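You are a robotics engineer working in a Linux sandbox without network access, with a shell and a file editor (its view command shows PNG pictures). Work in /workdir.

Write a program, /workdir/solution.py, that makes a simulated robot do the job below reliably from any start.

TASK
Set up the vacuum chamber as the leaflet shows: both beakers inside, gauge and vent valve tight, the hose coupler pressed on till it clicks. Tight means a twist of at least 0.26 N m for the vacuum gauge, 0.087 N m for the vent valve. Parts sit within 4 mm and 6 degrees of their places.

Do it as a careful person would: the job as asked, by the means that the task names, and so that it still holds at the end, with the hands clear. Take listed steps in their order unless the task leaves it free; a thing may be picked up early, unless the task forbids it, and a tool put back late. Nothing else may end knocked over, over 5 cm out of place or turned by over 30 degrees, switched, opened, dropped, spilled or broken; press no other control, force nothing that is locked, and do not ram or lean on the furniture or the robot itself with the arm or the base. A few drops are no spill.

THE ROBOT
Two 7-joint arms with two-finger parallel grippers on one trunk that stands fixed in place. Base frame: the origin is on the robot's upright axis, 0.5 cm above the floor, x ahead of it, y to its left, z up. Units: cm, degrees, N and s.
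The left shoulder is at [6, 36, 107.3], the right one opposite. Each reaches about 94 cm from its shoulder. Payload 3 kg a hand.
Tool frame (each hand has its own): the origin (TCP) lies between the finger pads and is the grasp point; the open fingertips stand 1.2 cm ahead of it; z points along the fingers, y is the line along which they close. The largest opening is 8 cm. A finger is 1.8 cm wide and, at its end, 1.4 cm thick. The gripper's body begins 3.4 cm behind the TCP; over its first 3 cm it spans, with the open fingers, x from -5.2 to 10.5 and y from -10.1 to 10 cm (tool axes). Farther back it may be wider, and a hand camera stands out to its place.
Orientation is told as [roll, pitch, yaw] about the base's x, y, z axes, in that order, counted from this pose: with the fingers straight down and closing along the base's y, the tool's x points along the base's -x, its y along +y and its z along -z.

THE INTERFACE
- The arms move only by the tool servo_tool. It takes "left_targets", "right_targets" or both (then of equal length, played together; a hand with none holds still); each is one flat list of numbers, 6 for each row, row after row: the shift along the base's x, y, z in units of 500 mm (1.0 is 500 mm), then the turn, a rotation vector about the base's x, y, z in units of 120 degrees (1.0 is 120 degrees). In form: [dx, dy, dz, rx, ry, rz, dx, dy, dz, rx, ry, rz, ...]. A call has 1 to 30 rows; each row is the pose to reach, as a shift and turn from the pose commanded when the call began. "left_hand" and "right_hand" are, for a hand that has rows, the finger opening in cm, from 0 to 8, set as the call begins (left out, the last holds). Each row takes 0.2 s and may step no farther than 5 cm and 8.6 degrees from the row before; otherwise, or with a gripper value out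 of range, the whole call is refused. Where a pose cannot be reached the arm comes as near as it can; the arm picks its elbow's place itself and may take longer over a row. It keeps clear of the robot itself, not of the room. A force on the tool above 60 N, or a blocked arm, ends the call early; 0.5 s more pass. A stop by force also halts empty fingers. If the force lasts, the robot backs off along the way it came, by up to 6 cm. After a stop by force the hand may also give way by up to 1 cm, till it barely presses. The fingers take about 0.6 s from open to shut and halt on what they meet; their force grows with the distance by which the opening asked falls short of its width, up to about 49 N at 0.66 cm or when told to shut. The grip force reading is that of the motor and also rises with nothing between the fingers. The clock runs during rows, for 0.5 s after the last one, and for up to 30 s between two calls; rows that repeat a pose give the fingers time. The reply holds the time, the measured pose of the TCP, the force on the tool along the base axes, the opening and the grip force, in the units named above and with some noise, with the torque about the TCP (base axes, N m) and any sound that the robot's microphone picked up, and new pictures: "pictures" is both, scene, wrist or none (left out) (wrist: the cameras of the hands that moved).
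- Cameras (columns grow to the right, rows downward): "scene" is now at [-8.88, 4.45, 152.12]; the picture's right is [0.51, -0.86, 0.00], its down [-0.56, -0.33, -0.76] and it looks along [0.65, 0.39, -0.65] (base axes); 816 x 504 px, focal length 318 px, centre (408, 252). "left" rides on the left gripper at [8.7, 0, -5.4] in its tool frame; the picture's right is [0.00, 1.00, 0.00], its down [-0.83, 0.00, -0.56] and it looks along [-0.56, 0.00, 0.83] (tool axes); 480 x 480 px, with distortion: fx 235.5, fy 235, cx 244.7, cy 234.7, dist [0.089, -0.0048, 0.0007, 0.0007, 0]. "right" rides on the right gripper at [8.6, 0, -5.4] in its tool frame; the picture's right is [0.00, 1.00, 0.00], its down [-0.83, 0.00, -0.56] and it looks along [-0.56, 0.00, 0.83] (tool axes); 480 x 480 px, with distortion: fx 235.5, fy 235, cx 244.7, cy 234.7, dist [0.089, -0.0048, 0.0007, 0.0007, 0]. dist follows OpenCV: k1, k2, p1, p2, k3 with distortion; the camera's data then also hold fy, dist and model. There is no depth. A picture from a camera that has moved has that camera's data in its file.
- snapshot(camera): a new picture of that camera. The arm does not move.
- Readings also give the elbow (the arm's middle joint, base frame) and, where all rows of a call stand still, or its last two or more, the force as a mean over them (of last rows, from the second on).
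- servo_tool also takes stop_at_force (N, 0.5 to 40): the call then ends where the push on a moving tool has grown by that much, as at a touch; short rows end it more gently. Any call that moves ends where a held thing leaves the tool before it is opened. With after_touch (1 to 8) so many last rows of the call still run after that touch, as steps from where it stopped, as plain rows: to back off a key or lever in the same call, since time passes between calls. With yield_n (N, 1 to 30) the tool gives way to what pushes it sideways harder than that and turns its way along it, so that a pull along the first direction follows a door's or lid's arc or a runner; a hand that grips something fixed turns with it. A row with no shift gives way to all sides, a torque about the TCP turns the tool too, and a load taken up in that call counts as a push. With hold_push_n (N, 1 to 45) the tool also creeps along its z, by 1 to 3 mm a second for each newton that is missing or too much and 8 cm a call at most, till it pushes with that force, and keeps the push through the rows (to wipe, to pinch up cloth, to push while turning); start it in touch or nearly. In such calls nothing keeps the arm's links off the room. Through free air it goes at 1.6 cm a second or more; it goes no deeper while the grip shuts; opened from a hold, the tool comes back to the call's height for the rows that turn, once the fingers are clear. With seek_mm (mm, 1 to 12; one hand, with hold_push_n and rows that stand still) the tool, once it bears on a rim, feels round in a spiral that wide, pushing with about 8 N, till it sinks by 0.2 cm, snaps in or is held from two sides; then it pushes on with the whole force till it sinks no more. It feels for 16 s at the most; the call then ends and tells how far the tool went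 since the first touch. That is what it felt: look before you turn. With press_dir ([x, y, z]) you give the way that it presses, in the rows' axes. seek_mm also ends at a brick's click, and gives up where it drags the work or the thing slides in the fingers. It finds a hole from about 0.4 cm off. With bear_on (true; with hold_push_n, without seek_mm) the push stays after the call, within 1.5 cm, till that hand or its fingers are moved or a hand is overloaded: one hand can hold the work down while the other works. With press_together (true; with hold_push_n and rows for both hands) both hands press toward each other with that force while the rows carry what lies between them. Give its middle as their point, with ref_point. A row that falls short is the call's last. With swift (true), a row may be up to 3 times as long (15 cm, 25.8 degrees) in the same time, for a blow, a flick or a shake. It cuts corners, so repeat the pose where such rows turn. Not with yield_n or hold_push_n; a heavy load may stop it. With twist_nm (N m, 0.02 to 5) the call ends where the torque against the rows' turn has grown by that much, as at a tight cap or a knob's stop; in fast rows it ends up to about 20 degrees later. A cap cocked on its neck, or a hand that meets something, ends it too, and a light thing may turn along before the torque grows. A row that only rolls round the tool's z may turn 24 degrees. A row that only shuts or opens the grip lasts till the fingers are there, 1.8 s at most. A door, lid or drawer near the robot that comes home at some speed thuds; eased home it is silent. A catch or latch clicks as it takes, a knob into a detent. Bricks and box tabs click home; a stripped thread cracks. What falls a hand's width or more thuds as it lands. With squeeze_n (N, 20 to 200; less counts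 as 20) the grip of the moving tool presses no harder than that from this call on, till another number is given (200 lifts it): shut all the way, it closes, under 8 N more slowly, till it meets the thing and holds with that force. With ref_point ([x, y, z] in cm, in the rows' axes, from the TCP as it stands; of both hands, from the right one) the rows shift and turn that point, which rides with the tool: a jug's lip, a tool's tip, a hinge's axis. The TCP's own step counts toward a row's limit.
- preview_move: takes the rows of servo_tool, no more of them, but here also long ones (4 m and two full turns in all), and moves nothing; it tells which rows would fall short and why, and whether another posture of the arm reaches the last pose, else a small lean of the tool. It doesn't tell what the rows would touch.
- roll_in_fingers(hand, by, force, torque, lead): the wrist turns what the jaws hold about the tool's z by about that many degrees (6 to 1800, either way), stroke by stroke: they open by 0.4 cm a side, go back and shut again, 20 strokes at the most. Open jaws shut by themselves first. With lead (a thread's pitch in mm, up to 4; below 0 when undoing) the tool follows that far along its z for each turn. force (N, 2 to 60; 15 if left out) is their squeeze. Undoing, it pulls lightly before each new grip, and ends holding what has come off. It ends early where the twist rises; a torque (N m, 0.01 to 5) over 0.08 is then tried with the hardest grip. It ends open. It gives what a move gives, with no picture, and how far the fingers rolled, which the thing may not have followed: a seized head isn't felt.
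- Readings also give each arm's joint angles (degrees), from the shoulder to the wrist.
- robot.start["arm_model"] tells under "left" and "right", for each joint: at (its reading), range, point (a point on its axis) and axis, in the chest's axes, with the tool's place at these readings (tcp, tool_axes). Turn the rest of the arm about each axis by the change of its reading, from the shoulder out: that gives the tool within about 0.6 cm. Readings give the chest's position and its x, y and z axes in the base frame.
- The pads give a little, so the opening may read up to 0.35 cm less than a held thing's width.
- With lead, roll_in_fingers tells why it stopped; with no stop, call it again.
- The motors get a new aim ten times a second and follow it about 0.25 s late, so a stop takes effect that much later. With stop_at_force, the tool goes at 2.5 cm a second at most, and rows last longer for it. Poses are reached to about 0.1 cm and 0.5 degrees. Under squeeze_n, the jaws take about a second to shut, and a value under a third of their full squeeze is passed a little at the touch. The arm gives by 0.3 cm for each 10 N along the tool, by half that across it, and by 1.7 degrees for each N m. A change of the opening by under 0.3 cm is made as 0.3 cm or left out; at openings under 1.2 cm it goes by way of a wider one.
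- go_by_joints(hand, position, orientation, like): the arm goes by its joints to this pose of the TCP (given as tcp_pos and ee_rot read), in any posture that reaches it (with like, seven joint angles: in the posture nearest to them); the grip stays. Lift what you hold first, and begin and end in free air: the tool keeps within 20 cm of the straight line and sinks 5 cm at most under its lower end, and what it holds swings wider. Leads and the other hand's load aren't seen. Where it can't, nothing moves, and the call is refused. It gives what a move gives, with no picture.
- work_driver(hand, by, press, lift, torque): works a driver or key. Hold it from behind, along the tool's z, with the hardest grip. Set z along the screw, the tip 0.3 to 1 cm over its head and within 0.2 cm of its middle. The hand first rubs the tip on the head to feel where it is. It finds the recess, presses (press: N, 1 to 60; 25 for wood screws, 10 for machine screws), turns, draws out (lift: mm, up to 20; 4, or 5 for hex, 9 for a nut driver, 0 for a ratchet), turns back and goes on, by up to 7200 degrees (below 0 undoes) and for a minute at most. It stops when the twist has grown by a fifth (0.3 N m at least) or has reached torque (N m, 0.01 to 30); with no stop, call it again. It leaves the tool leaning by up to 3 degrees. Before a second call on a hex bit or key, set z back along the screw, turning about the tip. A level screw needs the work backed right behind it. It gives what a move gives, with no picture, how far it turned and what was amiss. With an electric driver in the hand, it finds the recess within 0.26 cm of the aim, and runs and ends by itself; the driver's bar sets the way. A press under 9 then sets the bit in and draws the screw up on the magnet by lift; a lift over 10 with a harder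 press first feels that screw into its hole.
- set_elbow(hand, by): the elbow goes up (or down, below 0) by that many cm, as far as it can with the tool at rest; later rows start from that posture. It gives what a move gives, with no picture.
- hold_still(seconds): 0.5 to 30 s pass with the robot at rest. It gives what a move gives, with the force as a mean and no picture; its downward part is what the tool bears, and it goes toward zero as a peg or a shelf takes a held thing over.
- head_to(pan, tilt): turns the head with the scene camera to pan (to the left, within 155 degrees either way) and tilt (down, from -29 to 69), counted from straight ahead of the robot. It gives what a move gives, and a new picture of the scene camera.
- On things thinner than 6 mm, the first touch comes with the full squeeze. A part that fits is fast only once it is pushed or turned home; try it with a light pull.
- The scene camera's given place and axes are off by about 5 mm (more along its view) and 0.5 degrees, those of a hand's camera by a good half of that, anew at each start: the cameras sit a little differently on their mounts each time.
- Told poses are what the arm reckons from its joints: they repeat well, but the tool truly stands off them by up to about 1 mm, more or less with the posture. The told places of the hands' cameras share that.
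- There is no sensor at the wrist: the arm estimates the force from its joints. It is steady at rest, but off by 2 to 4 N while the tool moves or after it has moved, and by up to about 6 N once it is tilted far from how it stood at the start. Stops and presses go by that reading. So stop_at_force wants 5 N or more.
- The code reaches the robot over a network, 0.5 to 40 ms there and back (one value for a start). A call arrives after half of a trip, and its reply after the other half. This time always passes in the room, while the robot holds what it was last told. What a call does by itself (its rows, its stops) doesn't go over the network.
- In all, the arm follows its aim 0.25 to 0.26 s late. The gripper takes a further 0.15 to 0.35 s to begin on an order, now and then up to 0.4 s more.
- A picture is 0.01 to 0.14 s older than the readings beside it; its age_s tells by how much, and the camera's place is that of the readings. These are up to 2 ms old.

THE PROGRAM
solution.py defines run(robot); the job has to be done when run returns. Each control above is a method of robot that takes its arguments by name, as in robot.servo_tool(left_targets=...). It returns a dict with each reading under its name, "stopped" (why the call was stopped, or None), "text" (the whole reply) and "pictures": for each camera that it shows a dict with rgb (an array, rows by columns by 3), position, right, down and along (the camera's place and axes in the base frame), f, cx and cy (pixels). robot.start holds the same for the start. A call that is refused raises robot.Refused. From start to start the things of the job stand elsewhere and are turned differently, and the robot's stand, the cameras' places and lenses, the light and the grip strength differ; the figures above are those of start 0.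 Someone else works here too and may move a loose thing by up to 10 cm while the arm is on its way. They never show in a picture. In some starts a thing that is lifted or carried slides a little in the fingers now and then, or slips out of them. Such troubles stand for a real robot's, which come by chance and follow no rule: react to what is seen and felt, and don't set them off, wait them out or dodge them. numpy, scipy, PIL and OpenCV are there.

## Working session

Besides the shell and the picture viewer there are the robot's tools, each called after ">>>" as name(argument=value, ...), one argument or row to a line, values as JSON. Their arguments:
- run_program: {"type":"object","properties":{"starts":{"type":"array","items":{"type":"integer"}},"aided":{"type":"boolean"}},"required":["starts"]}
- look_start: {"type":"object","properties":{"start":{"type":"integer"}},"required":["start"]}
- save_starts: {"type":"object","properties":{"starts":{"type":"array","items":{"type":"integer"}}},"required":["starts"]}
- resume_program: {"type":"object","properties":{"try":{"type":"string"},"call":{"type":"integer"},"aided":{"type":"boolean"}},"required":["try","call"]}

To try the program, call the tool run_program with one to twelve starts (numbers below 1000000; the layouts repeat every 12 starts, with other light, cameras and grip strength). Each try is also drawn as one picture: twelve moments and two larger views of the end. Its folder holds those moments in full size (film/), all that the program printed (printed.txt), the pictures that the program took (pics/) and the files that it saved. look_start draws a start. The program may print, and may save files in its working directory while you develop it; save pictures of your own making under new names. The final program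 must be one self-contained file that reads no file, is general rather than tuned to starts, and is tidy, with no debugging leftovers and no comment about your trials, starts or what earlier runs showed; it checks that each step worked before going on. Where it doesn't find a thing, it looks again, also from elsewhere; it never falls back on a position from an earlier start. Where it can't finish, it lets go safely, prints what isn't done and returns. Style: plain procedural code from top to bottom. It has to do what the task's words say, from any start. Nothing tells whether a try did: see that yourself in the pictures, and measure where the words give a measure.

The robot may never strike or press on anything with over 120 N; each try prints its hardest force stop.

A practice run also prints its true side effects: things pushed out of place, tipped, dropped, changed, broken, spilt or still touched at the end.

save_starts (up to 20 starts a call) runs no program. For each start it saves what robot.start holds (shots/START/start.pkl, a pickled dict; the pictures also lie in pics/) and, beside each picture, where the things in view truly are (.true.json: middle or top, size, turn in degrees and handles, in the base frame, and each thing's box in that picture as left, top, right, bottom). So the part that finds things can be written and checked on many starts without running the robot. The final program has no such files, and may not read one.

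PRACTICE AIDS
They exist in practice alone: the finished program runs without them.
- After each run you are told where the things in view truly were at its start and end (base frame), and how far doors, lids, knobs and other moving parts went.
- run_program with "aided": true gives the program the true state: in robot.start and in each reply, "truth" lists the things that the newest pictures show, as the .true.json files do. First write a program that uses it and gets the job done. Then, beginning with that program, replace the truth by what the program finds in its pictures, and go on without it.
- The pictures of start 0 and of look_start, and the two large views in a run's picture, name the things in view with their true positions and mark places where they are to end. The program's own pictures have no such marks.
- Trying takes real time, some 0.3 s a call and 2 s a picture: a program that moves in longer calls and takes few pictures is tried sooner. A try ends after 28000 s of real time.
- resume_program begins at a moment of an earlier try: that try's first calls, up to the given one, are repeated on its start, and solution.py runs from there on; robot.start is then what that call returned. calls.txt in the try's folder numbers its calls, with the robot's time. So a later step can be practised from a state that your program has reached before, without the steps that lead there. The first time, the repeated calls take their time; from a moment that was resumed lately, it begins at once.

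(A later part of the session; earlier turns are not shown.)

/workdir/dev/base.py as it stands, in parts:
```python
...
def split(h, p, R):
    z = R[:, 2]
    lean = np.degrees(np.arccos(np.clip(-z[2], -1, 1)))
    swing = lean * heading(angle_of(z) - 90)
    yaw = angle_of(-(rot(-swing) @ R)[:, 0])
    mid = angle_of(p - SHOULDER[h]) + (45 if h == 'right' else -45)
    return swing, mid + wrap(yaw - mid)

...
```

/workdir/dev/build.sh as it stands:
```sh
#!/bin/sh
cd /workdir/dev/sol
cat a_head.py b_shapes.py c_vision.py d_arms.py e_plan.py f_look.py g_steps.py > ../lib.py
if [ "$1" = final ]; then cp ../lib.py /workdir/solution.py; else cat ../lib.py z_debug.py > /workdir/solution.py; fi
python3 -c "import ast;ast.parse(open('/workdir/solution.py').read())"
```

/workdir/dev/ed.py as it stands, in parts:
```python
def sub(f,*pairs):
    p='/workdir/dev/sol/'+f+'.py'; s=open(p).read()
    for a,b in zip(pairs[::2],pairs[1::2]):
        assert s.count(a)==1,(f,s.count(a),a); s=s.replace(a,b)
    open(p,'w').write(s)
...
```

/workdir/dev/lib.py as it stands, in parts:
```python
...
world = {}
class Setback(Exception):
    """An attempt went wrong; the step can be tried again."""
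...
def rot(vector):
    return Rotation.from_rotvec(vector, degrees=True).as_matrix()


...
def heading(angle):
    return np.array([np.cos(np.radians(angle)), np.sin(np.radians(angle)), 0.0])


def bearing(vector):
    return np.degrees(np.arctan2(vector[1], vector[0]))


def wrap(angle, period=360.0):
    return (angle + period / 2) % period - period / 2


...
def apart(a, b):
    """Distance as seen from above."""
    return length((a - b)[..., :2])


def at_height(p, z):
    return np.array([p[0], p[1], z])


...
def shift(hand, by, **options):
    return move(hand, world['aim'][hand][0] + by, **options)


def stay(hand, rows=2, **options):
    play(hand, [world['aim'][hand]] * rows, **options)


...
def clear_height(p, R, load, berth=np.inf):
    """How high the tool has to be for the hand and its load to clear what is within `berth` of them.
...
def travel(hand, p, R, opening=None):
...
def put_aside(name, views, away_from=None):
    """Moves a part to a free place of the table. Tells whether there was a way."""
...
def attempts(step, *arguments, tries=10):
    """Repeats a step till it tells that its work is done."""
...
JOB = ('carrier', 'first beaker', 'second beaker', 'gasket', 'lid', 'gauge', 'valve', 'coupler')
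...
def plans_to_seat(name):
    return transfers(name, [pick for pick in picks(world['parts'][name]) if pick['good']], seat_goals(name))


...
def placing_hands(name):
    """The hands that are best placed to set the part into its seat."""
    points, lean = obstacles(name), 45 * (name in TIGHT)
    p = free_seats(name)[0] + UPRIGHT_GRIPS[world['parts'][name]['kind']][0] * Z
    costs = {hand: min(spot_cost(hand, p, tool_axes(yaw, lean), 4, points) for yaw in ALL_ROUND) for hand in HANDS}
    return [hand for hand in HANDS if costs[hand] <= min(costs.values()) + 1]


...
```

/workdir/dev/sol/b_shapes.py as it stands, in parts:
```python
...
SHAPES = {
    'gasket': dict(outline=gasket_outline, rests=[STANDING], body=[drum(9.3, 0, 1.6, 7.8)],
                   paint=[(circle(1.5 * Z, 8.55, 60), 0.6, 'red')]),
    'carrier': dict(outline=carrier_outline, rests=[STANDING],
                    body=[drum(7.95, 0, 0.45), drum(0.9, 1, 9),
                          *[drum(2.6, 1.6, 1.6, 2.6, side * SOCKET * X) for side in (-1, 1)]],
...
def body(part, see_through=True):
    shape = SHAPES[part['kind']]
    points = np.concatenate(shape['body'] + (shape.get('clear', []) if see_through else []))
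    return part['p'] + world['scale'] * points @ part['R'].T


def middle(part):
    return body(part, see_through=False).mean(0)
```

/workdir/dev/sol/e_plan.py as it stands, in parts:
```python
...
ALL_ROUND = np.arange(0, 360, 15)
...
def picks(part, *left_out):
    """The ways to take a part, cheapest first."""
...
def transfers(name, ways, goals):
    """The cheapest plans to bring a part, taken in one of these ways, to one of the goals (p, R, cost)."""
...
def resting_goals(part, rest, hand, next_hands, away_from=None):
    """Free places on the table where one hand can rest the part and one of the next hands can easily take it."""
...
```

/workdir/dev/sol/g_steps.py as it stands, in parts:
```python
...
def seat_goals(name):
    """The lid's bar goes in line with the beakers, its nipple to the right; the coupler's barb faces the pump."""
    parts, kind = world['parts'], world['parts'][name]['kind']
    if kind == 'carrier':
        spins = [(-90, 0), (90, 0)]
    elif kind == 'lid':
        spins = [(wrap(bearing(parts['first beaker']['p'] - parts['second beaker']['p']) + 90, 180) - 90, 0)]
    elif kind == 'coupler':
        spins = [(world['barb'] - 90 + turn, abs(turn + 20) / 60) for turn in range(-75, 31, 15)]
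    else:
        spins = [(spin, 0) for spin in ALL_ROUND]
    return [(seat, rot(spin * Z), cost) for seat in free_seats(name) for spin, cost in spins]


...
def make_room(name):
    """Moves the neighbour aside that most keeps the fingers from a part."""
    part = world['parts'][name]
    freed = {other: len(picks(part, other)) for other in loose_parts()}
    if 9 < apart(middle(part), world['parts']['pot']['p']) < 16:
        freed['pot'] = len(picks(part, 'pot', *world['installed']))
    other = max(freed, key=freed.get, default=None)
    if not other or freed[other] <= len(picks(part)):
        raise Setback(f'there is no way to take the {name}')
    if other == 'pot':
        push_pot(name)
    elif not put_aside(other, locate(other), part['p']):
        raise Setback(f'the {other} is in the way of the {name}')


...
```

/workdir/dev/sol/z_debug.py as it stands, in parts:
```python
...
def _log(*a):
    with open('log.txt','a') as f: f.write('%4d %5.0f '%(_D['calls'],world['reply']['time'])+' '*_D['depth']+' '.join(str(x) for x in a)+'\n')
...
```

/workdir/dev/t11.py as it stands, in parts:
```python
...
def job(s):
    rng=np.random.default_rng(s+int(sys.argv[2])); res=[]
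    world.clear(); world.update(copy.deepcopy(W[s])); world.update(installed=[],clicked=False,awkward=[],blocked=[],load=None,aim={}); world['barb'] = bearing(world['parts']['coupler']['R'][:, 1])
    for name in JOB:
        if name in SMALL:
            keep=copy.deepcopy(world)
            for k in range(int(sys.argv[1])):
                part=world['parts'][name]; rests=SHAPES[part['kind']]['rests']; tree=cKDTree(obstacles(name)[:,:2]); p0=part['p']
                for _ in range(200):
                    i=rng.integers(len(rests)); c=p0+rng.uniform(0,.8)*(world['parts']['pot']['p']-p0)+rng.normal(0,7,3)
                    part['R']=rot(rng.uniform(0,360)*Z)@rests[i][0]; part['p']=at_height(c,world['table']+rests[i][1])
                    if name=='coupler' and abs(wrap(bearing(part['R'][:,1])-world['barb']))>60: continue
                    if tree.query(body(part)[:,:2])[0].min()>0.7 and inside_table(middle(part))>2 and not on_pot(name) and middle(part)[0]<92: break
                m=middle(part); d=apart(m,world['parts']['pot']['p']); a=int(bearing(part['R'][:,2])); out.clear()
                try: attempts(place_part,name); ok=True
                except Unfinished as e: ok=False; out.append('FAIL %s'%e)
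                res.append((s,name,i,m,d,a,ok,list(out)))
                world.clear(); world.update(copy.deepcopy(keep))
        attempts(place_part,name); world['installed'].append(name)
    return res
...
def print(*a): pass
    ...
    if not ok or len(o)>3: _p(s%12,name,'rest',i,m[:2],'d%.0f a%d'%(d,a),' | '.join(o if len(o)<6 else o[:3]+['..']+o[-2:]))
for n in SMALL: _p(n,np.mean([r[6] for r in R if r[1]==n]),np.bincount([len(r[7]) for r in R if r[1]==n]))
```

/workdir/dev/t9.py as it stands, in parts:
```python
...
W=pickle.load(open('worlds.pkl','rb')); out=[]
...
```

```bash
cd /workdir/dev; cat t9.py; nproc; sed -e 's/if name in SMALL:/if name in sys.argv[3].split(","):/; s/^for n in SMALL: _p/for n in sys.argv[3].split(","): _p/' t11.py > t12.py; time OMP_NUM_THREADS=1 python3 t12.py 2 0 coupler
```

```text
import pickle,time,copy,sys
exec(open('lib.py').read())
np.set_printoptions(precision=0,suppress=True,linewidth=200)
W=pickle.load(open('worlds.pkl','rb')); out=[]
def pl(p):
    f=lambda q:'y%d l%d'%(swing_and_yaw(p['hand'],*q)[1],angle_between(q[1][:,2],-Z))
    return '%s %s %.1f'%(p['name'][:5],p['hand'][0],p['total'])
def first_in_reach(P): return P[0] if P else None
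def locate(*a): return []
def check_neighbours(*a): pass
def refit(*a): return True
def take(plan,v):
    out.append(pl(plan)); world['plan']=plan
def land(*a):
    p=world['plan']; world['parts'][p['name']].update(p=p['goal'][0],R=p['goal'][1]); world['clicked']=True; return True
insert=land
def set_down(p): out[-1]='ASIDE '+out[-1]; land()
def carry(p,b=None): return p['goal']
def shift(*a,**k): land(); out[-1]='SLIDE %s'%world['parts']['pot']['p'][:2]
def let_go(h): pass
press_home=let_go
def recover(): pass
def dry(job=JOB):
    world['barb'] = bearing(world['parts']['coupler']['R'][:, 1]); out.clear()
    for name in job:
        attempts(place_part,name); world['installed'].append(name)
if __name__=='__main__':
  for s,w in W.items():
    world.clear(); world.update(copy.deepcopy(w)); world.update(installed=[],clicked=False,awkward=[],blocked=[],load=None); t0=time.time()
    try: dry()
    except Unfinished as e: out.append('FAIL %s'%e)
    print(s%12,' | '.join(out),'%.0fs'%(time.time()-t0))
2
0 coupler rest 2 [63. 11.] d22 a-70 ASIDE coupl l 4.4 | ASIDE coupl l 5.2 | ASIDE coupl l 3.8 | .. | ASIDE coupl l 6.9 | FAIL it did not come right
1 coupler rest 2 [ 63. -31.] d45 a-117 ASIDE coupl r 5.0 | ASIDE coupl r 5.6 | ASIDE coupl r 6.1 | .. | ASIDE coupl l 3.8 | FAIL it did not come right
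2 coupler rest 2 [ 76. -14.] d27 a-59 ASIDE coupl r 4.6 | ASIDE coupl r 5.8 | ASIDE coupl r 6.3 | .. | ASIDE coupl l 3.4 | FAIL it did not come right
2 coupler rest 2 [ 88. -32.] d48 a-48 ASIDE coupl r 8.5 | ASIDE coupl r 5.8 | ASIDE coupl r 6.3 | .. | ASIDE coupl l 3.4 | FAIL it did not come right
3 coupler rest 2 [ 77. -18.] d34 a-39 ASIDE coupl r 4.9 | ASIDE coupl r 4.8 | ASIDE coupl r 5.2 | .. | ASIDE coupl r 7.7 | FAIL it did not come right
7 coupler rest 2 [ 65. -30.] d39 a-141 ASIDE coupl r 5.6 | ASIDE coupl r 5.4 | ASIDE coupl r 6.1 | .. | ASIDE coupl l 3.6 | FAIL it did not come right
8 coupler rest 2 [ 62. -16.] d38 a-88 ASIDE coupl l 4.4 | ASIDE coupl l 2.8 | ASIDE coupl l 3.5 | .. | ASIDE coupl l 6.3 | FAIL it did not come right
coupler 0.7083333333333334 [ 0 13  4  0  0  0  0  0  0  0  0  7]
real	2m17.469s
user	4m27.492s
sys	0m0.093s
```

```bash
cd /workdir/dev; cat > t13.py <<'EOF'
exec(open('t11.py').read().split("def job")[0])
s=list(W)[8]
world.clear(); world.update(copy.deepcopy(W[s])); world.update(installed=[],clicked=False,awkward=[],blocked=[],load=None,aim={}); world['barb'] = bearing(world['parts']['coupler']['R'][:, 1])
print('barb',world['barb'], world['parts']['coupler']['p'], world['parts']['holder']['p'])
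for name in JOB[:-1]:
    attempts(place_part,name); world['installed'].append(name)
print('pot',world['parts']['pot']['p'])
part=world['parts']['coupler']; rests=SHAPES['coupler']['rests']
part['R']=rot(-88*Z)@rests[2][0]; part['p']=np.array([62,-14,world['table']+1.05])
for it in range(3):
    P=picks(part); print(len(P), part['p'], bearing(part['R'][:,2]), part['R'][2,2])
    for p in P: print('  ',p['hand'],'%.1f'%p['cost'],p['grasp'][1][:,2]*10, p['good'])
    print('seat', len(plans_to_seat('coupler')))
    for r in rests:
        G=resting_goals(part,r,P[0]['hand'],placing_hands('coupler')); T=transfers('coupler',P,G); print(len(G),len(T),[round(t['total'],1) for t in T])
    put_aside('coupler',[])
EOF
OMP_NUM_THREADS=1 python3 t13.py; cat sol/c_vision.py
```

```text
barb 2.3871124873399907 [ 70. -27.  75.] [ 70. -21.  73.]
pot [66. 22. 73.]
8 [ 62. -14.  74.] -88.0 0.0
   right 1.4 [  0.   0. -10.] True
   left 1.5 [ 0. -3. -9.] True
   right 1.5 [ 0. -3. -9.] True
   right 1.6 [-0.  3. -9.] True
   left 1.7 [  0.   0. -10.] True
   right 1.8 [ 0. -6. -8.] True
   right 2.1 [ 0. -7. -7.] True
   right 2.4 [ 0. -8. -6.] True
seat 0
48 0 []
13 0 []
13 8 [np.float64(4.4), np.float64(4.8), np.float64(8.0), np.float64(8.0), np.float64(8.2), np.float64(16.4), np.float64(17.6), np.float64(19.6)]
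5 [63.  6. 74.] -90.00000000000001 0.0
   right 0.9 [  0.   0. -10.] True
   right 1.5 [ 0.  3. -9.] True
   left 1.7 [-0.  7. -7.] True
   left 2.2 [-0.  6. -8.] True
   left 2.9 [-0.  8. -6.] True
seat 0
48 0 []
13 0 []
12 5 [np.float64(3.5), np.float64(4.4), np.float64(4.5), np.float64(5.6), np.float64(6.8)]
7 [64.  7. 74.] -120.00000000000001 0.0
   right 1.7 [  0.   0. -10.] True
   left 1.7 [ 4.  6. -7.] True
   left 1.9 [ 2.  3. -9.] True
   left 2.3 [  0.   0. -10.] True
   left 2.4 [ 4.  7. -6.] True
   right 2.7 [ 2.  3. -9.] True
   left 3.2 [ 3.  5. -8.] True
seat 0
48 0 []
13 0 []
12 7 [np.float64(5.6), np.float64(6.3), np.float64(6.4), np.float64(6.9), np.float64(7.5), np.float64(8.1), np.float64(8.6)]
# ---------------------------------------------------------------- measuring in pictures

# How far a fit may shift and turn a part: in upright axes, and for a part in the fingers in the tool's axes.
ON_SUPPORT = np.array([1, 1, 0.02, 0.2, 0.2, 15])
NEAR_SUPPORT = np.array([1, 1, 0.2, 0.2, 0.2, 15])
TOUCH_UP = np.array([0.4, 0.4, 0.04, 0.2, 0.2, 3])
ANY_HEIGHT = np.array([1, 1, 1, 0.2, 0.2, 15])
ANY_POSE = np.array([1, 1, 1, 6, 6, 15])
FIRM = np.array([0.02, 0.03, 0.02, 0.15, 0.1, 0.15])
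SLID = np.array([0.3, 0.03, 0.3, 0.5, 0.2, 0.5])
SWUNG = np.array([0.3, 0.08, 0.05, 0.2, 0.3, 4])
TIPPED = np.array([0.3, 0.03, 0.3, 2, 1.5, 2])

CELL = 0.33
TABLE_AREA = np.array([[42, -72], [102, 90]])


def camera(view):
    """A picture's eye and axes, corrected for how the camera sits on its mount."""
    error = world['mount'][view['hand']]
    axes = np.array([view['right'], view['down'], view['along']]).T
    return view['position'] + axes @ error[:3], axes @ rot(error[3:])


def project(view, points):
    eye, axes = camera(view)
    local = (points - eye) @ axes
    depth = np.maximum(local[..., 2], 0.01)
    x, y = np.clip(local[..., 0] / depth, -2, 2), np.clip(local[..., 1] / depth, -2, 2)
    k1, k2, p1, p2 = view.get('dist', np.zeros(4))[:4]
    r2 = x * x + y * y
    gain = 1 + r2 * (k1 + k2 * r2)
    u = x * gain + 2 * p1 * x * y + p2 * (r2 + 2 * x * x)
    v = y * gain + 2 * p2 * x * y + p1 * (r2 + 2 * y * y)
    return np.stack([u * view['f'] + view['cx'], v * view.get('fy', view['f']) + view['cy']], -1)


def make_view(shot, hand, p, R, gap):
    """A picture together with the mask of its pixels that the gripper leaves free."""
    image = cv2.GaussianBlur(shot['rgb'].astype(np.float32), (0, 0), 0.6)
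    held = {name: dict(world['parts'][name]) for name in (world['load'] or ())[:1]}
    view = dict(shot, hand=hand, p=p, R=R, gap=gap, held=held, image=image, contrast=18 * np.sqrt(image + 5))
    free = np.pad(np.ones(np.subtract(shot['rgb'].shape[:2], 2), np.uint8), 1)
    sections = [(1.0, (-0.1, 1.1), 1.2), (1.1, (-0.1, 1.9), -1.0), (1.4, (0.3, 3.5), -3.6)]
    solids = [[(x, side * (gap / 2 + y), z) for width, across, z in ends for x in (-width, width) for y in across]
              for side in (-1, 1) for ends in (sections[:2], sections[1:])]
    solids.append([(x, y, -3.3) for x in (-9, 2.5) for y in (-8, 0, 8)])
    for corners in solids:
        pixels = np.round(project(view, p + np.array(corners) @ R.T)).astype(np.int32)
        cv2.fillConvexPoly(free, cv2.convexHull(pixels), 0)
    view['free'] = cv2.erode(free, np.ones((7, 7), np.uint8))
    return view


def sample(image, pixels):
    return cv2.remap(image, pixels.astype(np.float32), None, cv2.INTER_CUBIC, borderMode=cv2.BORDER_REPLICATE)


def in_sight(view, pixels):
    last = np.subtract(view['free'].shape[::-1], 1)
    columns, rows = np.moveaxis(np.clip(np.round(pixels), 0, last).astype(int), -1, 0)
    return view['free'][rows, columns] > 0


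def outline_in(view, part):
    """A part's outline in the base frame, as the picture should show it."""
    eye = (camera(view)[0] - part['p']) @ part['R'] / world['scale']
    points, along, inward, colour, seen = SHAPES[part['kind']]['outline'](eye)
    R = part['R'].T
    return part['p'] + world['scale'] * points @ R, along @ R, inward @ R, colour, seen


def unhidden(view, part):
    """Which points of a part's outline no other part covers."""
    points = outline_in(view, part)[0]
    sight = camera(view)[0] - points
    sight /= length(sight)[:, None]
    clear = np.ones(len(points), bool)
    for name, other in {**world['parts'], **view['held']}.items():
        if name != part['name'] and apart(other['p'], part['p']) < 28:
            offsets = body(other, see_through=False)[None] - points[:, None]
            ahead = np.einsum('ijk,ik->ij', offsets, sight)
            clear &= ~np.any((ahead > 1.3) & (length(offsets) ** 2 - ahead ** 2 < 0.7 ** 2), 1)
    return clear


def find_edges(view, part, clear, reach):
    """Seeks the picture's edges within `reach` steps across the outline. A step is a pixel, but 0.07 cm at least.

    Gives the points, their shift in steps per cm of movement, the shifts that are wanted and their weights.
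    """
    points, along, inward, colour, seen = outline_in(view, part)
    nudged = project(view, points + 0.01 * np.stack(np.broadcast_arrays(0 * points, along, inward, X, Y, Z)))
    pixels, moved = nudged[0], (nudged[1:] - nudged[0]) / 0.01
    keep = seen & clear & in_sight(view, pixels) & (length(moved[0]) > 0.5)
    if keep.sum() < 5:
        return None
    points, colour, pixels, moved = points[keep], colour[keep], pixels[keep], moved[:, keep]
    step = np.maximum(0.07 * view['f'] / length(points - view['position']), 1)[:, None]
    tangent = moved[0] / length(moved[0])[:, None]
    normal = tangent[:, ::-1] * [1, -1]
    normal *= np.where(np.sum(normal * moved[1], 1) < 0, -1, 1)[:, None]
    offsets = np.arange(-reach - 1.5, reach + 1.51, 0.5)
    profile = 0
    for aside in (-2, -1, 0, 1, 2):
        grid = pixels[:, None] + step[:, None] * (offsets[:, None] * normal[:, None] + aside * tangent[:, None])
        profile = profile + sample(view['contrast'], grid) / 5
    slope = profile[:, 4:] - profile[:, :-4]
    slope = np.where(colour.any(1)[:, None], np.sum(slope * colour[:, None], 2), length(slope) - 1.5)
    before, peak, after, offsets = slope[:, :-2], slope[:, 1:-1], slope[:, 2:], offsets[3:-3]
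    merit = np.where((peak >= before) & (peak > after), peak, 0) * np.exp(-(offsets / reach) ** 2)
    best = np.arange(len(points)), np.argmax(merit, 1)
    bend = np.minimum(before[best] - 2 * peak[best] + after[best], -1e-6)
    weight = np.clip((peak[best] - 2) / 10, 0, 1) * (merit[best] > 0)
    miss = np.where(weight > 0, offsets[best[1]] + 0.25 * (before[best] - after[best]) / bend, 0)
    return points, np.sum(moved[2:] * normal, 2).T / step, miss, weight


def pose_gains(points, gain, pivot, axes):
    """How far the edges move for a cm along each of these axes and for a degree about it."""
    return np.hstack([gain @ axes, np.radians(np.cross(points - pivot, gain)) @ axes])


def fit(parts, views, slack=ON_SUPPORT, reaches=(6, 4, 3, 2), frame=None, calibrate=False):
    """Moves the parts till their outlines lie on the pictures' edges.

    slack tells how far they may shift along and turn about the axes of the pose `frame`, or upright axes at their
    foot. With calibrate, the cameras' mounts and the parts' scale are fitted too. Each part is given `match`, the
    share of its outline that was found.
    """
    frames = [frame or (part['p'], LEVEL) for part in parts]
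    shared = np.array([0.3, 0.3, 0.3, 0.4, 0.4, 0.4] * 2 + [0.03]) * (1 if calibrate else 1e-6)
    prior = np.concatenate([slack] * len(parts) + [shared]) ** -2.0
    first = 6 * len(parts)
    pairs = [(i, view, unhidden(view, part)) for i, part in enumerate(parts) for view in views]
    total = np.zeros(len(prior))
    for reach in reaches:
        rows = []
        for i, view, clear in pairs:
            edges = find_edges(view, parts[i], clear, reach)
            if edges is None:
                continue
            points, gain, miss, weight = edges
            mount = first + 6 * HANDS.index(view['hand'])
            jacobian = np.zeros((len(points), len(prior)))
            jacobian[:, 6 * i:6 * i + 6] = pose_gains(points, gain, *frames[i])
            jacobian[:, mount:mount + 6] = -pose_gains(points, gain, *camera(view))
            jacobian[:, -1] = np.sum((points - parts[i]['p']) * gain, 1)
            rows.append((jacobian, miss, weight, np.full(len(points), i)))
        if not rows:
            for part in parts:
                part['match'] = 0.0
            return
        jacobian, miss, weight, owner = join(*rows)
        step = np.zeros(len(prior))
        for softness in (0.6, 0.4, 0.25, 0.25):
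            trust = weight / (1 + ((miss - jacobian @ step) / (softness * reach)) ** 2) ** 2
            step = np.linalg.solve(jacobian.T @ (jacobian * trust[:, None]) + np.diag(prior),
                                   jacobian.T @ (trust * miss) - prior * total)
        total += step
        for part, (pivot, turned), change in zip(parts, frames, step[:first].reshape(-1, 6)):
            turn = rot(turned @ change[3:])
            part['p'], part['R'] = pivot + turn @ (part['p'] - pivot) + turned @ change[:3], turn @ part['R']
        for hand, change in zip(HANDS, step[first:-1].reshape(2, 6)):
            world['mount'][hand] += change
        world['scale'] *= 1 + step[-1]
    found = (np.abs(miss - jacobian @ step) < 1) * np.minimum(1, 3 * weight)
    for i, part in enumerate(parts):
        part['match'] = found[owner == i].sum() / (np.sum(owner == i) + 6)


# ---------------------------------------------------------------- finding parts

def hues(pixels):
    """Log lightness, warmth and greenness."""
    mix = np.array([[1 / 3, 1, -0.5], [1 / 3, 0, 1], [1 / 3, -1, -0.5]], np.float32)
    return np.log(10 + np.maximum(pixels, 0)) @ mix


def finger_grey(view):
    spots = (1.2, -1.6), (1.5, -2.2), (1.8, -2.6)
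    points = np.array([(1.0, side * (view['gap'] / 2 + y), z) for side in (-1, 1) for y, z in spots])
    return hues(sample(view['image'], project(view, view['p'] + points[None] @ view['R'].T)))[0]


def map_places(area, height):
    x, y = np.meshgrid(*[np.arange(low, high, CELL) for low, high in area.T], indexing='ij')
    return np.stack([x, y, np.full(x.shape, height)], -1)


def merged(views, places, measure):
    """A measure of each place's hues, averaged over the pictures that show the place."""
    total, weights = np.zeros(places.shape[:2]), np.full(places.shape[:2], 0.01)
    for view in views:
        pixels = project(view, places)
        sight = camera(view)[0] - places
        weight = in_sight(view, pixels) * (sight[..., 2] / length(sight)) ** 3
        total += weight * measure(hues(sample(view['image'], pixels)) - world['grey'][view['hand']])
        weights += weight
    return (total / weights).astype(np.float32)


def colour_map(views, places, colour):
    """How well each place has the colour."""
    centre, spread = COLOURS[colour]
    return merged(views, places, lambda hue: (1 + length((hue - centre) / spread) ** 2 / 4) ** -3)


def patch_kernel(points, radius):
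    """Weighs a patch of a map against a band around it."""
    span = int((length(points[:, :2]).max() + radius + 1.6) / CELL)
    cells = np.stack(np.mgrid[-span:span + 1, -span:span + 1], -1) * CELL
    outside = cKDTree(points[:, :2]).query(cells)[0] - radius
    patch, band = outside < 0, (outside > 0.25) & (outside < min(0.6 + radius, 1.5))
    return (patch / patch.sum() - 0.7 * band / band.sum()).astype(np.float32)


def likely_poses(kind, R0, height, views, area, taken):
    """The poses at `height`, turned from R0 about the upright, in which the paint agrees best with the pictures."""
    yaws, scores = np.arange(0, 360, 15), []
    for points, radius, colour in SHAPES[kind]['paint']:
        points = world['scale'] * np.array(points) @ R0.T
        if points.mean(0) @ R0[:, 1] * R0[2, 1] > -0.5:
            likeness = colour_map(views, map_places(area, height + points[:, 2].mean()), colour)
            scores.append([cv2.filter2D(likeness, -1, patch_kernel(points @ rot(yaw * Z).T, radius)) for yaw in yaws])
    scores = np.exp(np.log(np.maximum(scores, 0.01)).mean(0))
    places, best, turn = map_places(area, height), scores.max(0), scores.argmax(0)
    for place in taken:
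        best[apart(places, place) < 3] = 0
    poses, least = [], 0.35 * best.max()
    while len(poses) < 5 and best.max() > least:
        cell = np.unravel_index(np.argmax(best), best.shape)
        poses.append((places[cell], rot(yaws[turn[cell]] * Z) @ R0, best[cell]))
        best[apart(places, places[cell]) < 3] = 0
    return poses


def best_views(views, p, count=4):
    views = [view for view in views if in_sight(view, project(view, p))]
    return sorted(views, key=lambda view: length(view['position'] - p) + apart(view['position'], p))[:count]


def best_fit(part, views, slack):
    """A copy of the part, fitted to the pictures from where it is."""
    trials = [dict(part, R=part['R'] @ rot(spin * Z)) for spin in SHAPES[part['kind']].get('spins', [0])]
    for count, trial in enumerate(trials, 1):
        fit([trial], views, slack, (8, 6, 4, 3, 2))
        if trial['match'] > 0.75:
            break
    return max(trials[:count], key=lambda trial: trial['match'] + 0.04 * (trial is trials[0]))


def find(name, views, area, rests, slack=ON_SUPPORT):
    """The pose of the named part within `area` that best explains the pictures, as a new part, or None."""
    kind = name.split()[-1]
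    twins = [part for other, part in world['parts'].items() if part['kind'] == kind and other != name]
    best, best_merit = None, 0.0
    for R0, height in rests:
        height = world['table'] + height * world['scale']
        for p, R, paint in likely_poses(kind, R0, height, views, area, [twin['p'] for twin in twins]):
            trial = dict(name=name, kind=kind, p=p, R=R)
            trial = best_fit(trial, best_views(views, middle(trial)), slack)
            merit = trial['match'] * paint ** 0.25
            if merit > best_merit and all(apart(middle(trial), middle(twin)) > 4 for twin in twins):
                best, best_merit = trial, merit
    return best


def map_table(views):
    """The outline of the green table top."""
    places = map_places(TABLE_AREA, world['table'])
    parts = np.concatenate([body(part) for part in world['parts'].values()])
    from_parts = cKDTree(parts[:, :2]).query(places[..., :2])[0]
    tint = merged(views, places, lambda hue: hue[..., 2] - hue[..., 1] / 2)
    bare = tint > 0.55 * np.median(tint[(from_parts > 3) & (from_parts < 6)])
    bare = cv2.morphologyEx(bare.astype(np.uint8), cv2.MORPH_OPEN, np.ones((9, 9), np.uint8))
    patches = cv2.connectedComponents(bare)[1]
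    top = np.isin(patches, patches[(from_parts < 4) & (bare > 0)]) | (from_parts < CELL)
    columns, rows = cv2.convexHull(cv2.findNonZero(top.astype(np.uint8)))[:, 0].T
    world['edge'] = places[rows, columns, :2].astype(np.float32)


def trace_hose(views):
    """Follows the hose from the coupler to where it has left the parts behind."""
    coupler = world['parts']['coupler']
    start, hose = coupler['p'] + coupler['R'] @ (2.2 * Y + 3.07 * Z), []
    direction = coupler['R'][:, 1]
    for _ in range(12):
        turns = [(turn, sag) for turn in range(-24, 25, 8) for sag in (-0.8, -0.4, 0, 0.2)]
        ends = np.array([start + 2 * rot(turn * Z) @ direction + sag * Z for turn, sag in turns])
        ends[:, 2] = np.maximum(ends[:, 2], world['table'] + 0.4)
        stretches = np.linspace(start, ends, 5)[1:]
        best = np.argmax(colour_map(views, stretches, 'white').mean(0) - 0.002 * np.abs(turns).sum(1))
        hose.append(stretches[:, best])
        start, direction = ends[best], rot(turns[best][0] * Z) @ direction
    world['hose'] = hose


def inside_table(p):
    """How far a place lies within the table's edge."""
    return cv2.pointPolygonTest(world['edge'], (float(p[0]), float(p[1])), True)
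```

```bash
cd /workdir/dev; cat slips.py; python3 slips.py 10 2>&1 | grep -i coupl; ls ../runs | tail -60 | tr '\n' ' '; cat state.py; cat sol/z_debug.py
```

```text
import glob,re,numpy as np,sys
for d in sorted(glob.glob('../runs/0*_start*')):
    if int(d[8:11])<int(sys.argv[1]): continue
    try: L=open(d+'/log.txt').read().split('\n')
    except: continue
    T=[float(m.group(1)) for l in L for m in [re.search(r'explore -> T ([\d.]+)',l)] if m]
    for i,l in enumerate(L):
        if 'left the tool' in l and '] F' in l:
            p=np.array(eval(re.search(r'(\[[-\d., ]+\]) F',l).group(1))); name=re.search(r'the (.*) slipped',L[i+1]); name=name and name.group(1)
            land=None
            for m in L[i+1:i+40]:
                k=re.search(r'%s c\[(.*?)\].*err \[(.*?)\] y\S+ t(\d+)'%name,m)
                if k: land=np.array(k.group(1).split(),float)-np.array(k.group(2).split(),float); t=k.group(3); break
            print(d[8:],name,'at',p[:2].round(),'h %.0f'%(p[2]-T[0]),*(('went %.0f'%np.hypot(*(land-p)[:2]),'z %.1f'%(land[2]-T[0]),'tilt',t) if land is not None else ()))
021_start77 coupler at [ 65. -42.] h 15 went 0 z 5.6 tilt 6
023_start77 coupler at [ 65. -42.] h 16 went 5 z 2.9 tilt 90
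018_start51 018_start52 018_start53 018_start54 018_start55 018_start56 018_start57 018_start58 018_start59 019_start60 019_start61 020_start53 020_start55 020_start62 020_start63 020_start64 020_start65 020_start66 020_start67 020_start68 020_start69 020_start70 020_start71 021_start72 021_start73 021_start74 021_start75 021_start76 021_start77 021_start78 021_start79 021_start80 021_start81 021_start82 021_start83 022_start77 022_start84 022_start85 022_start86 022_start87 022_start88 022_start90 022_start91 022_start92 022_start93 022_start94 022_start95 023_start77 023_start84 023_start85 023_start86 023_start87 023_start88 023_start90 023_start91 023_start92 023_start93 023_start94 023_start95 024_start90 # state.py run:start view  -> appends the saved world to solution.py
from dbg import *
import base64,zlib
r=raw(sys.argv[1])[int(sys.argv[2])]; print('call',r['call'])
open('/workdir/solution.py','a').write("\n_STATE=%r\n"%base64.b64encode(zlib.compress(r['world'])))


# ======== development only
import pickle, traceback, sys, time as _time
np.set_printoptions(precision=2, suppress=True, linewidth=200)
_D = dict(views=[], calls=0, truth={}, depth=0, snaps=[])
_NAMES={'vacuum pot':'pot','cup carrier':'carrier','silicone beaker':'beaker','rim gasket':'gasket','chamber lid':'lid','vacuum gauge':'gauge','vent valve':'valve','hose coupler':'coupler','fittings holder':'holder'}
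_CEN={'pot':5.25,'carrier':4.5,'beaker':4,'gasket':.8,'lid':3,'gauge':3.65,'valve':2.4,'coupler':2,'holder':1.8}
_LOG=[]
_LIMIT=2200
class _TimeUp(Exception): pass
def _log(*a):
    with open('log.txt','a') as f: f.write('%4d %5.0f '%(_D['calls'],world['reply']['time'])+' '*_D['depth']+' '.join(str(x) for x in a)+'\n')
def _err(name):
    part=world['parts'][name]; c=part['p']+part['R']@(_CEN[part['kind']]*Z+(.6*Y if part['kind']=='coupler' else 0))
    ts=_D['truth'].get(part['kind'])
    s='%s c%s y%d t%.1f m%d'%(name,c,bearing(part['R'][:,0]),angle_between(part['R'][:,2],Z),100*part.get('match',0))
    if ts:
        t=min(ts,key=lambda t:length(t['centre']-c)); s+=' | err %s y%s t%s'%(c-t['centre'],t['yaw'],t['tilt'])
    return s
class _Robot:
    def __init__(s,r): s.r=r; s.start=r.start; s.Refused=r.Refused
    def __getattr__(s,n):
        def f(**k):
            if world['reply']['time']-s.start['time']>_LIMIT or _time.time()-_D['t0']>_LIMIT*2.4: raise _TimeUp()
            r=getattr(s.r,n)(**k); _D['calls']+=n!='preview_move'
            new={}
            for t in r.get('truth') or []:
                if t['name'] in _NAMES: new.setdefault(_NAMES[t['name']],[]).append(t)
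            _D['truth'].update(new)
            if n=='preview_move':
                if 'fall short' in r['text']: _log('PREVIEW',r['text'][:130])
            else:
                h=k.get('hand') or ('left' if 'left_targets' in k else 'right')
                if n!='servo_tool': _log(n,world['reply'][h+'_joint angles'],'->',r[h+'_joint angles'])
                with open('trace.txt','a') as f: f.write('%d %.1f (%d) %s n%d %s p%s r%s F%s T%s g%s %s J%s\n'%(_D['calls'],r['time'],_time.time()-_D['t0'],h[0],len(k.get(h+'_targets',[]))//6,{a:(round(b,2) if isinstance(b,float) else b) for a,b in k.items() if 'targets' not in a} or '',r[h+'_tcp_pos'],r[h+'_ee_rot'],r[h+'_ft_force'],r[h+'_ft_torque'],r[h+'_finger_gap'],(r['stopped'] or '')[:18],[int(j) for j in r[h+'_joint angles']]))
                extra=[l[:110] for l in r['text'].split('\n') if l.startswith('heard') or 'out of reach' in l]
                if r['stopped'] or extra: _log('!',(r['stopped'] or '')[:70],extra or '',r[h+'_tcp_pos'],'F',r[h+'_ft_force'],'Tz',r[h+'_ft_torque'][2])
            return r
        return f
def _wrap(n,after=None,before=None):
    g=globals(); f=g[n]
    def w(*a,**k):
        if before: _log(n,before(*a,**k))
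        _D['depth']+=1
        try: r=f(*a,**k)
        except (Setback,Unfinished) as e:
            _log(n,'RAISED',e); raise
        finally: _D['depth']-=1
        if after: _log(n,'->',after(r,*a,**k))
        return r
    g[n]=w
def _plan(p):
    if not p: return None
    f=lambda q:'%s yaw %d lean %d'%(q[0],swing_and_yaw(p['hand'],*q)[1],angle_between(q[1][:,2],-Z))
    return '%s %s w%.1f o%.1f %s => %s cost %.1f/%.1f'%(p['hand'],p['name'],p['width'],p['opening'],f(p['grasp']),f(p['release']),p['cost'],p['total'])
def _keep(v,hand):
    d={k:x for k,x in v.items() if k not in('image','free','rgb','contrast','held')}; d['png']=cv2.imencode('.png',v['rgb'],[cv2.IMWRITE_PNG_COMPRESSION,3])[1]; d['call']=_D['calls']; d['truth']=world['reply'].get('truth')
    d['world']=pickle.dumps({k:x for k,x in world.items() if k not in('robot','reply')}); _D['views'].append(d); v['index']=len(_D['views'])-1
    return v
_picture=picture
def picture(hand): return _keep(_picture(hand),hand)
_wrap('explore',lambda r:'T %.2f scale %.3f '%(world['table'],world['scale'])+''.join('\n      '+_err(n) for n in world['parts']))
_wrap('first_in_reach',lambda r,plans:'%s of %d'%(_plan(r),len(plans)))
_wrap('refit',lambda r,n,views,*a:'%s v%s %s'%(r,[v.get('index') for v in views],_err(n)))
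_wrap('search',lambda r,n,*a,**k:'%s %s'%(r,_err(n)))
_wrap('measure_load',lambda r,v:'v%s hold %s %s '%(v['index'],world['load'][1][0],rotvec(world['load'][1][1]))+_err(world['load'][0]))
_wrap('take',lambda r,p,v:'gap %s hold %s %s'%(reading(p['hand'],'finger_gap'),world['load'][1][0],rotvec(world['load'][1][1])))
_wrap('touch_down',lambda r,h,p,*a:'%.2f off %s F %s '%(r,(world['parts'][world['load'][0]]['p']-p)[:2],reading(h,'ft_force')))
_wrap('insert',lambda r,h,p,*a:'%s off %s '%(r,world['parts'][world['load'][0]]['p']-p)+_err(world['load'][0]))
_wrap('twist_tight',lambda r,h,t:r)
_wrap('turn_fitting',lambda r,h,n,p,yaw,*a:'%s by %d to %d'%(r[1],yaw-r[0],world['turned'][n]+yaw-r[0]))
_wrap('seated',lambda r,n:'%s %s'%(r,[world['parts'][n]['p']-s for s in free_seats(n)]))
_wrap('press_home',lambda r,h:world['clicked'])
for _n in ('place_part','screw_in','slide_pot','put_aside','pot_near','make_room','push_pot'): _wrap(_n,lambda r,*a,**k:r,lambda *a,**k:a[0] if a else '')
_wrap('recover',None,lambda:world['load'] and world['load'][0])
_run=run
def run(robot):
    t0=_time.process_time(); _D['t0']=_time.time()
    if robot.start['time']>1 and '_STATE' in globals():
        import base64,zlib
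        saved=pickle.loads(zlib.decompress(base64.b64decode(_STATE))); done=list(saved['installed']); _att=attempts
        def _ex():
            world.update({k:v for k,v in saved.items() if k not in('aim','load')}); world['installed']=[]
        def _at(step,name):
            world['barb']=saved['barb']
            if name not in done: _att(step,name)
        globals().update(explore=_ex,attempts=_at)
    try: _run(_Robot(robot))
    except Exception: _log(traceback.format_exc()); print(traceback.format_exc()[-200:])
    [pickle.dump(_D['views'][i:i+60],open('views%d.pkl'%(i//60),'wb')) for i in range(0,len(_D['views']),60)]
    print('cpu %.0f s, real %.0f s, %d pictures'%(_time.process_time()-t0,_time.time()-_D['t0'],len(_D['views'])))
```

```bash
cd /workdir/dev; cat ed.py; python3 - <<'EOF'
from ed import *
sub('g_steps.py',"""        spins = [(world['barb'] - 90 + turn, abs(turn + 20) / 60) for turn in range(-75, 31, 15)]
""","""        spins = [(barb - 90, (wrap(barb + 20 - world['barb']) / 50) ** 2) for barb in ALL_ROUND
                 if heading(barb) @ parts['lid']['R'][:, 0] > -0.6]
""","if 9 < apart(middle(part), world['parts']['pot']['p']) < 16:","if 9 < apart(middle(part), world['parts']['pot']['p']) < 20:")
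EOF
./build.sh; time OMP_NUM_THREADS=1 python3 t12.py 2 0 coupler; ./lg 023 94 | tail -32 | cut -c1-200
```

```text
def sub(f,*pairs):
    p='/workdir/dev/sol/'+f+'.py'; s=open(p).read()
    for a,b in zip(pairs[::2],pairs[1::2]):
        assert s.count(a)==1,(f,s.count(a),a); s=s.replace(a,b)
    open(p,'w').write(s)
def func(f,name,text):
    import re
    p='/workdir/dev/sol/'+f+'.py'; s=open(p).read()
    m=re.search(r'^def %s\(.*?(?=^\n\n|\Z)'%name,s,re.S|re.M); assert m,name
    end=m.end()+(2 if not text.strip() else 0)
    open(p,'w').write(s[:m.start()]+(text.strip('\n')+'\n' if text.strip() else '')+s[end:])
0 coupler rest 2 [63. 11.] d22 a-70 ASIDE coupl l 4.4 | ASIDE coupl l 5.2 | ASIDE coupl l 3.8 | .. | ASIDE coupl l 6.9 | FAIL it did not come right
1 coupler rest 2 [ 63. -31.] d45 a-117 ASIDE coupl r 5.0 | ASIDE coupl r 5.6 | ASIDE coupl r 6.1 | .. | ASIDE coupl l 3.8 | FAIL it did not come right
2 coupler rest 2 [ 76. -14.] d27 a-59 ASIDE coupl r 4.6 | ASIDE coupl r 5.8 | ASIDE coupl r 6.3 | .. | ASIDE coupl l 3.4 | FAIL it did not come right
2 coupler rest 2 [ 88. -32.] d48 a-48 ASIDE coupl r 8.5 | ASIDE coupl r 5.8 | ASIDE coupl r 6.3 | .. | ASIDE coupl l 3.4 | FAIL it did not come right
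3 coupler rest 2 [ 77. -18.] d34 a-39 ASIDE coupl r 4.9 | ASIDE coupl r 4.8 | ASIDE coupl r 5.2 | .. | ASIDE coupl r 7.7 | FAIL it did not come right
7 coupler rest 2 [ 65. -30.] d39 a-141 ASIDE coupl r 5.6 | ASIDE coupl r 5.4 | ASIDE coupl r 6.1 | .. | ASIDE coupl l 3.6 | FAIL it did not come right
8 coupler rest 2 [ 62. -16.] d38 a-88 ASIDE coupl l 4.4 | ASIDE coupl l 2.8 | ASIDE coupl l 3.5 | .. | ASIDE coupl l 6.3 | FAIL it did not come right
coupler 0.7083333333333334 [ 0 13  4  0  0  0  0  0  0  0  0  7]
 437 995 turn_fitting -> False by 99 to 499
 443 1009 turn_fitting -> False by 99 to 599
 449 1023 turn_fitting -> False by 99 to 699
 455 1037 turn_fitting -> False by 99 to 799
 461 1051 turn_fitting -> False by 99 to 899
 471 1077 turn_fitting -> False by 100 to 999
 479 1094 ! stopped in row 29 (left hand): the torque grew by the amount asked; th [60.12, 37.62, 92.26] F [0.7, 0.7, 0.0] Tz -0.07
 485 1107 twist_tight -> True
 485 1107 turn_fitting -> True by 84 to 1083
 492 1120 refit -> True v[87, 88] valve c[60.08 37.59 90.27] y-122 t1.6 m88 | err [-0.02 -0.01 0.07] y102.0 t0
 492 1120 refit -> True v[87, 88] lid c[60.22 31.6 87.97] y-88 t0.1 m77 | err [0.02 -0. -0.03] y-89.0 t0
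 492 1120 seated -> True [array([-0.1 , -0.01, -0.24])]
 492 1120 screw_in -> True
 492 1120 place_part coupler
 497 1132 refit -> True v[89, 90] coupler c[71.39 -16.38 78.56] y-77 t0.0 m87 | err [0.09 0.02 0.06] y-78.0 t0
 497 1132 seated -> False [array([10.48, -42.11, -12.61])]
 497 1132 first_in_reach -> right coupler w2.1 o4.3 [70.8 -16.51 79.96] yaw 32 lean 11 => [60.32 25.6 92.57] yaw 47 lean 11 cost 2.4/5.2 of 12
 500 1142 refit -> True v[89, 90, 91] coupler c[71.37 -16.37 78.53] y-77 t0.0 m89 | err [0.07 0.03 0.03] y-78.0 t0
 502 1147 take -> gap 2.09 hold [0.72 -0.04 3.3] [141.11 -99.22 -14.98]
 505 1154 measure_load -> v92 hold [0.67 -0.04 3.4] [141.11 -99.23 -14.96] coupler c[63.42 20.81 102.6] y-61 t0.4 m81 | err [0.12 0.11 0.] y-62.0 t1
 505 1154 refit -> True v[92] lid c[60.23 31.63 87.96] y-89 t0.1 m75 | err [0.03 0.03 -0.04] y-89.0 t0
 508 1157 measure_load -> v93 hold [0.67 -0.03 3.4] [141.11 -99.22 -14.95] coupler c[60.81 25.93 98.7] y-61 t0.3 m81 | err [0.11 0.13 0.] y-62.0 t1
 508 1157 refit -> True v[92, 93] lid c[60.22 31.65 87.95] y-89 t0.2 m81 | err [0.02 0.05 -0.05] y-89.0 t0
 512 1162 ! stopped in row 18 (right hand): the force on the tool changed by as mu [60.27, 25.69, 92.75] F [0.6, -0.2, 1.5] Tz 0.03
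 513 1167 touch_down -> 0.14 off [0.03 0.08] F [0.4 -0.4 4.4] 
 513 1167 insert -> True off [0.03 0.08 0.14] coupler c[60.87 26. 91.28] y-62 t0.2 m81 | err [0.17 0.1 -0.02] y-62.0 t0
 516 1169 ! ['heard: snap'] [60.3, 25.67, 92.61] F [-1.7, -4.1, 18.3] Tz -0.1
 517 1171 press_home -> True
 523 1181 refit -> True v[94, 95] coupler c[60.84 25.92 91.21] y-61 t1.3 m94 | err [0.04 0.02 0.01] y-62.0 t0
 523 1181 refit -> True v[94, 95] lid c[60.2 31.61 87.95] y-88 t0.1 m62 | err [0. 0.01 -0.05] y-89.0 t0
 523 1181 seated -> True [array([0.02, 0.06, 0.06])]
 523 1181 place_part -> TrueTraceback (most recent call last):
  File "<stdin>", line 2, in <module>
  File "/workdir/dev/ed.py", line 2, in sub
    p='/workdir/dev/sol/'+f+'.py'; s=open(p).read()
                                     ~~~~^^^
FileNotFoundError: [Errno 2] No such file or directory: '/workdir/dev/sol/g_steps.py.py'

real	2m28.956s
user	4m52.288s
sys	0m0.140s
```

```bash
cd /workdir/dev; python3 - <<'EOF'
from ed import *
sub('g_steps',"""        spins = [(world['barb'] - 90 + turn, abs(turn + 20) / 60) for turn in range(-75, 31, 15)]
""","""        spins = [(barb - 90, (wrap(barb + 20 - world['barb']) / 50) ** 2) for barb in ALL_ROUND
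                 if heading(barb) @ parts['lid']['R'][:, 0] > -0.6]
""","if 9 < apart(middle(part), world['parts']['pot']['p']) < 16:","if 9 < apart(middle(part), world['parts']['pot']['p']) < 20:")
sub('z_debug',"_run=run\n","""_carry=carry
def carry(plan,base=None):
    drops=globals().get('_DROPS',{}).get(plan['name'])
    if drops and base:
        share,up,tilt=drops.pop(0); h=plan['hand']; p,R=world['aim'][h]; shift(h,2*Z,step=.5)
        q=p+share*at_height(plan['release'][0]-p,0); R=rot(np.array(tilt,float))@R
        travel(h,at_height(q,max(world['table']+up,clear_height(q,R,world['load'],4))),R)
        n=world['load'][0]; world['load']=None; stay(h,6,opening=8)
        world['parts'][n]['p'][2]-=body(world['parts'][n])[:,2].min()-world['table']; _log('PRACTICE DROP',n)
        raise Setback('practice drop')
    return _carry(plan,base)
_run=run
""")
EOF
./build.sh; time OMP_NUM_THREADS=1 python3 t12.py 2 0 coupler; grep -n " 1120\.\| 1119\.\| 1121\." ../runs/023_start94/calls.txt | cut -c1-150; head -3 ../runs/023_start94/calls.txt | cut -c1-200
```

```text
coupler 1.0 [ 0 15  9]
503:503 1119.5 s servo_tool
1 3.9 s servo_tool
2 6.3 s servo_tool
3 7.3 s servo_tool
real	1m58.627s
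user	3m55.066s
sys	0m0.092s
```

```bash
cd /workdir/dev; ./build.sh; python3 state.py 023:94 89; echo "_DROPS={'coupler':[(0.35,8,(25,0,0))]}" >> ../solution.py
```

```text
call 495
```

>>> resume_program(
  try="023_start94",
  call=503,
  aided=true,
)

```text
start 94: the program ran to its end; ended at 1250 s after 55 calls; force stops 0; side effects: none; picture: runs/025_start94/film.png
truly, at the start (base frame, cm): vacuum pot middle [79.3, 33.1, 79.7], turned -49.0 degrees; cup carrier middle [54.9, 41.7, 79.0], turned -74.0 degrees; silicone beaker middle [68.0, 49.1, 78.5], turned -55.0 degrees; silicone beaker middle [81.3, 50.6, 78.5], turned -15.0 degrees; rim gasket middle [55.2, 69.8, 75.3], turned 62.0 degrees; chamber lid middle [62.7, 8.5, 77.5], turned -77.0 degrees; vacuum gauge middle [81.1, 15.3, 75.6], turned -159.0 degrees; vent valve middle [73.3, -21.1, 76.0], turned 172.0 degrees; hose coupler middle [71.3, -16.4, 78.5], turned -78.0 degrees; fittings holder middle [69.3, -9.9, 76.3], turned -78.0 degrees
truly, at the end (base frame, cm): vacuum pot middle [60.2, 31.4, 79.7], turned -47.0 degrees; cup carrier middle [60.5, 31.4, 79.5], turned -88.0 degrees; silicone beaker middle [60.6, 26.7, 79.5], turned -52.0 degrees; silicone beaker middle [60.4, 36.0, 79.5], turned -14.0 degrees; rim gasket middle [60.3, 31.4, 84.8], turned 62.0 degrees; chamber lid middle [60.4, 31.4, 88.0], turned -87.0 degrees; vacuum gauge middle [60.4, 31.4, 91.5], turned 31.0 degrees; vent valve middle [60.0, 37.4, 90.2], turned 104.0 degrees; hose coupler middle [61.3, 25.3, 91.2], turned -95.0 degrees
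Trying again: practice drop
The chamber is set up.
cpu 5 s, real 119 s, 12 pictures
```

```bash
cd /workdir/dev; cut -c1-190 ../runs/025_start94/log.txt | tail -32
```

```text
   0  1120 place_part coupler
   5  1133  refit -> True v[0, 1] coupler c[ 71.39 -16.38  78.56] y-76 t0.0 m86 | err [0.09 0.02 0.06] y-78.0 t0
   5  1133  seated -> False [array([ 10.48, -42.11, -12.61])]
   5  1133  first_in_reach -> right coupler w2.1 o4.3 [ 70.8  -16.51  79.96] yaw 33 lean 11 => [60.32 25.6  92.57] yaw 49 lean 11 cost 2.5/5.2 of 12
   8  1143   refit -> True v[0, 1, 2] coupler c[ 71.36 -16.36  78.53] y-77 t0.0 m87 | err [0.06 0.04 0.03] y-78.0 t0
  10  1149  take -> gap 2.09 hold [ 0.73 -0.03  3.33] [141.38 -99.22 -15.26]
  13  1155  PRACTICE DROP coupler
  13  1155  place_part RAISED practice drop
  13  1155 recover None
  15  1158 place_part coupler
  20  1172  refit -> False v[3, 4] coupler c[67.7  -1.11 76.87] y-76 t24.7 m87 | err [ 0.8  -4.91  1.37] y-21.0 t90
  20  1172  search -> True coupler c[66.95  3.73 75.61] y151 t90.0 m78 | err [ 0.05 -0.07  0.11] y-21.0 t90
  24  1181  refit -> True v[5, 6] coupler c[66.93  3.73 75.61] y-131 t90.0 m78 | err [ 0.03 -0.07  0.11] y-21.0 t90
  24  1181  seated -> False [array([  5.33, -23.52, -13.56])]
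  24  1181  first_in_reach -> left coupler w2.1 o4.3 [66.12  3.29 76.31] yaw 69 lean 34 => [60.14 24.92 90.47] yaw 75 lean 54 cost 2.2/4.7 of 3
  27  1194   refit -> True v[5, 6, 7] coupler c[66.95  3.74 75.61] y-135 t90.0 m75 | err [ 0.05 -0.06  0.11] y-21.0 t90
  29  1199  take -> gap 2.02 hold [0.6  0.05 1.34] [159.96  -0.13 -82.53]
  33  1208  measure_load -> v8 hold [0.4  0.05 1.55] [159.96  -0.12 -82.53] coupler c[ 55.63  27.26 105.26] y-104 t0.1 m39 | err [0.03 0.06 0.06] y-97.0 t0
  33  1208  refit -> True v[8] lid c[60.19 31.57 87.97] y-88 t0.1 m76 | err [-0.01 -0.03 -0.03] y-89.0 t0
  36  1212  measure_load -> v9 hold [0.4  0.05 1.55] [159.96  -0.11 -82.54] coupler c[60.92 25.51 98.65] y-104 t0.1 m43 | err [0.02 0.01 0.05] y-97.0 t1
  36  1212  refit -> True v[8, 9] lid c[60.19 31.52 87.96] y-88 t0.1 m81 | err [-0.01 -0.08 -0.04] y-89.0 t0
  40  1217    ! stopped in row 15 (left hand): the force on the tool changed by as muc  [60.09, 24.61, 90.62] F [1.3, 3.0, 3.6] Tz 0.48
  41  1221   touch_down -> 0.23 off [0.02 0.09] F [0.5 3.3 9.2] 
  41  1221  insert -> True off [0.02 0.09 0.23] coupler c[60.88 25.45 91.4 ] y-104 t0.3 m43 | err [-0.02  0.05  0.1 ] y-97.0 t0
  42  1221   !  ['heard: snap'] [60.07, 24.67, 90.48] F [-1.7, 3.6, 18.9] Tz 0.45
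  43  1223  press_home -> True
  48  1233  go_by_joints [123.0, 41.9, -148.6, 145.1, 21.1, 73.5, -39.1] -> [-19.8, -35.4, 0.2, 146.1, 0.3, 69.4, -19.5]
  52  1247  refit -> True v[10, 11] coupler c[61.34 25.31 91.3 ] y-94 t0.8 m92 | err [0.04 0.01 0.1 ] y-95.0 t0
  52  1247  refit -> True v[10, 11] lid c[60.42 31.33 87.96] y-86 t0.1 m74 | err [ 0.02 -0.07 -0.04] y-87.0 t0
  52  1247  seated -> True [array([0.01, 0.05, 0.14])]
  52  1247 place_part -> True
```

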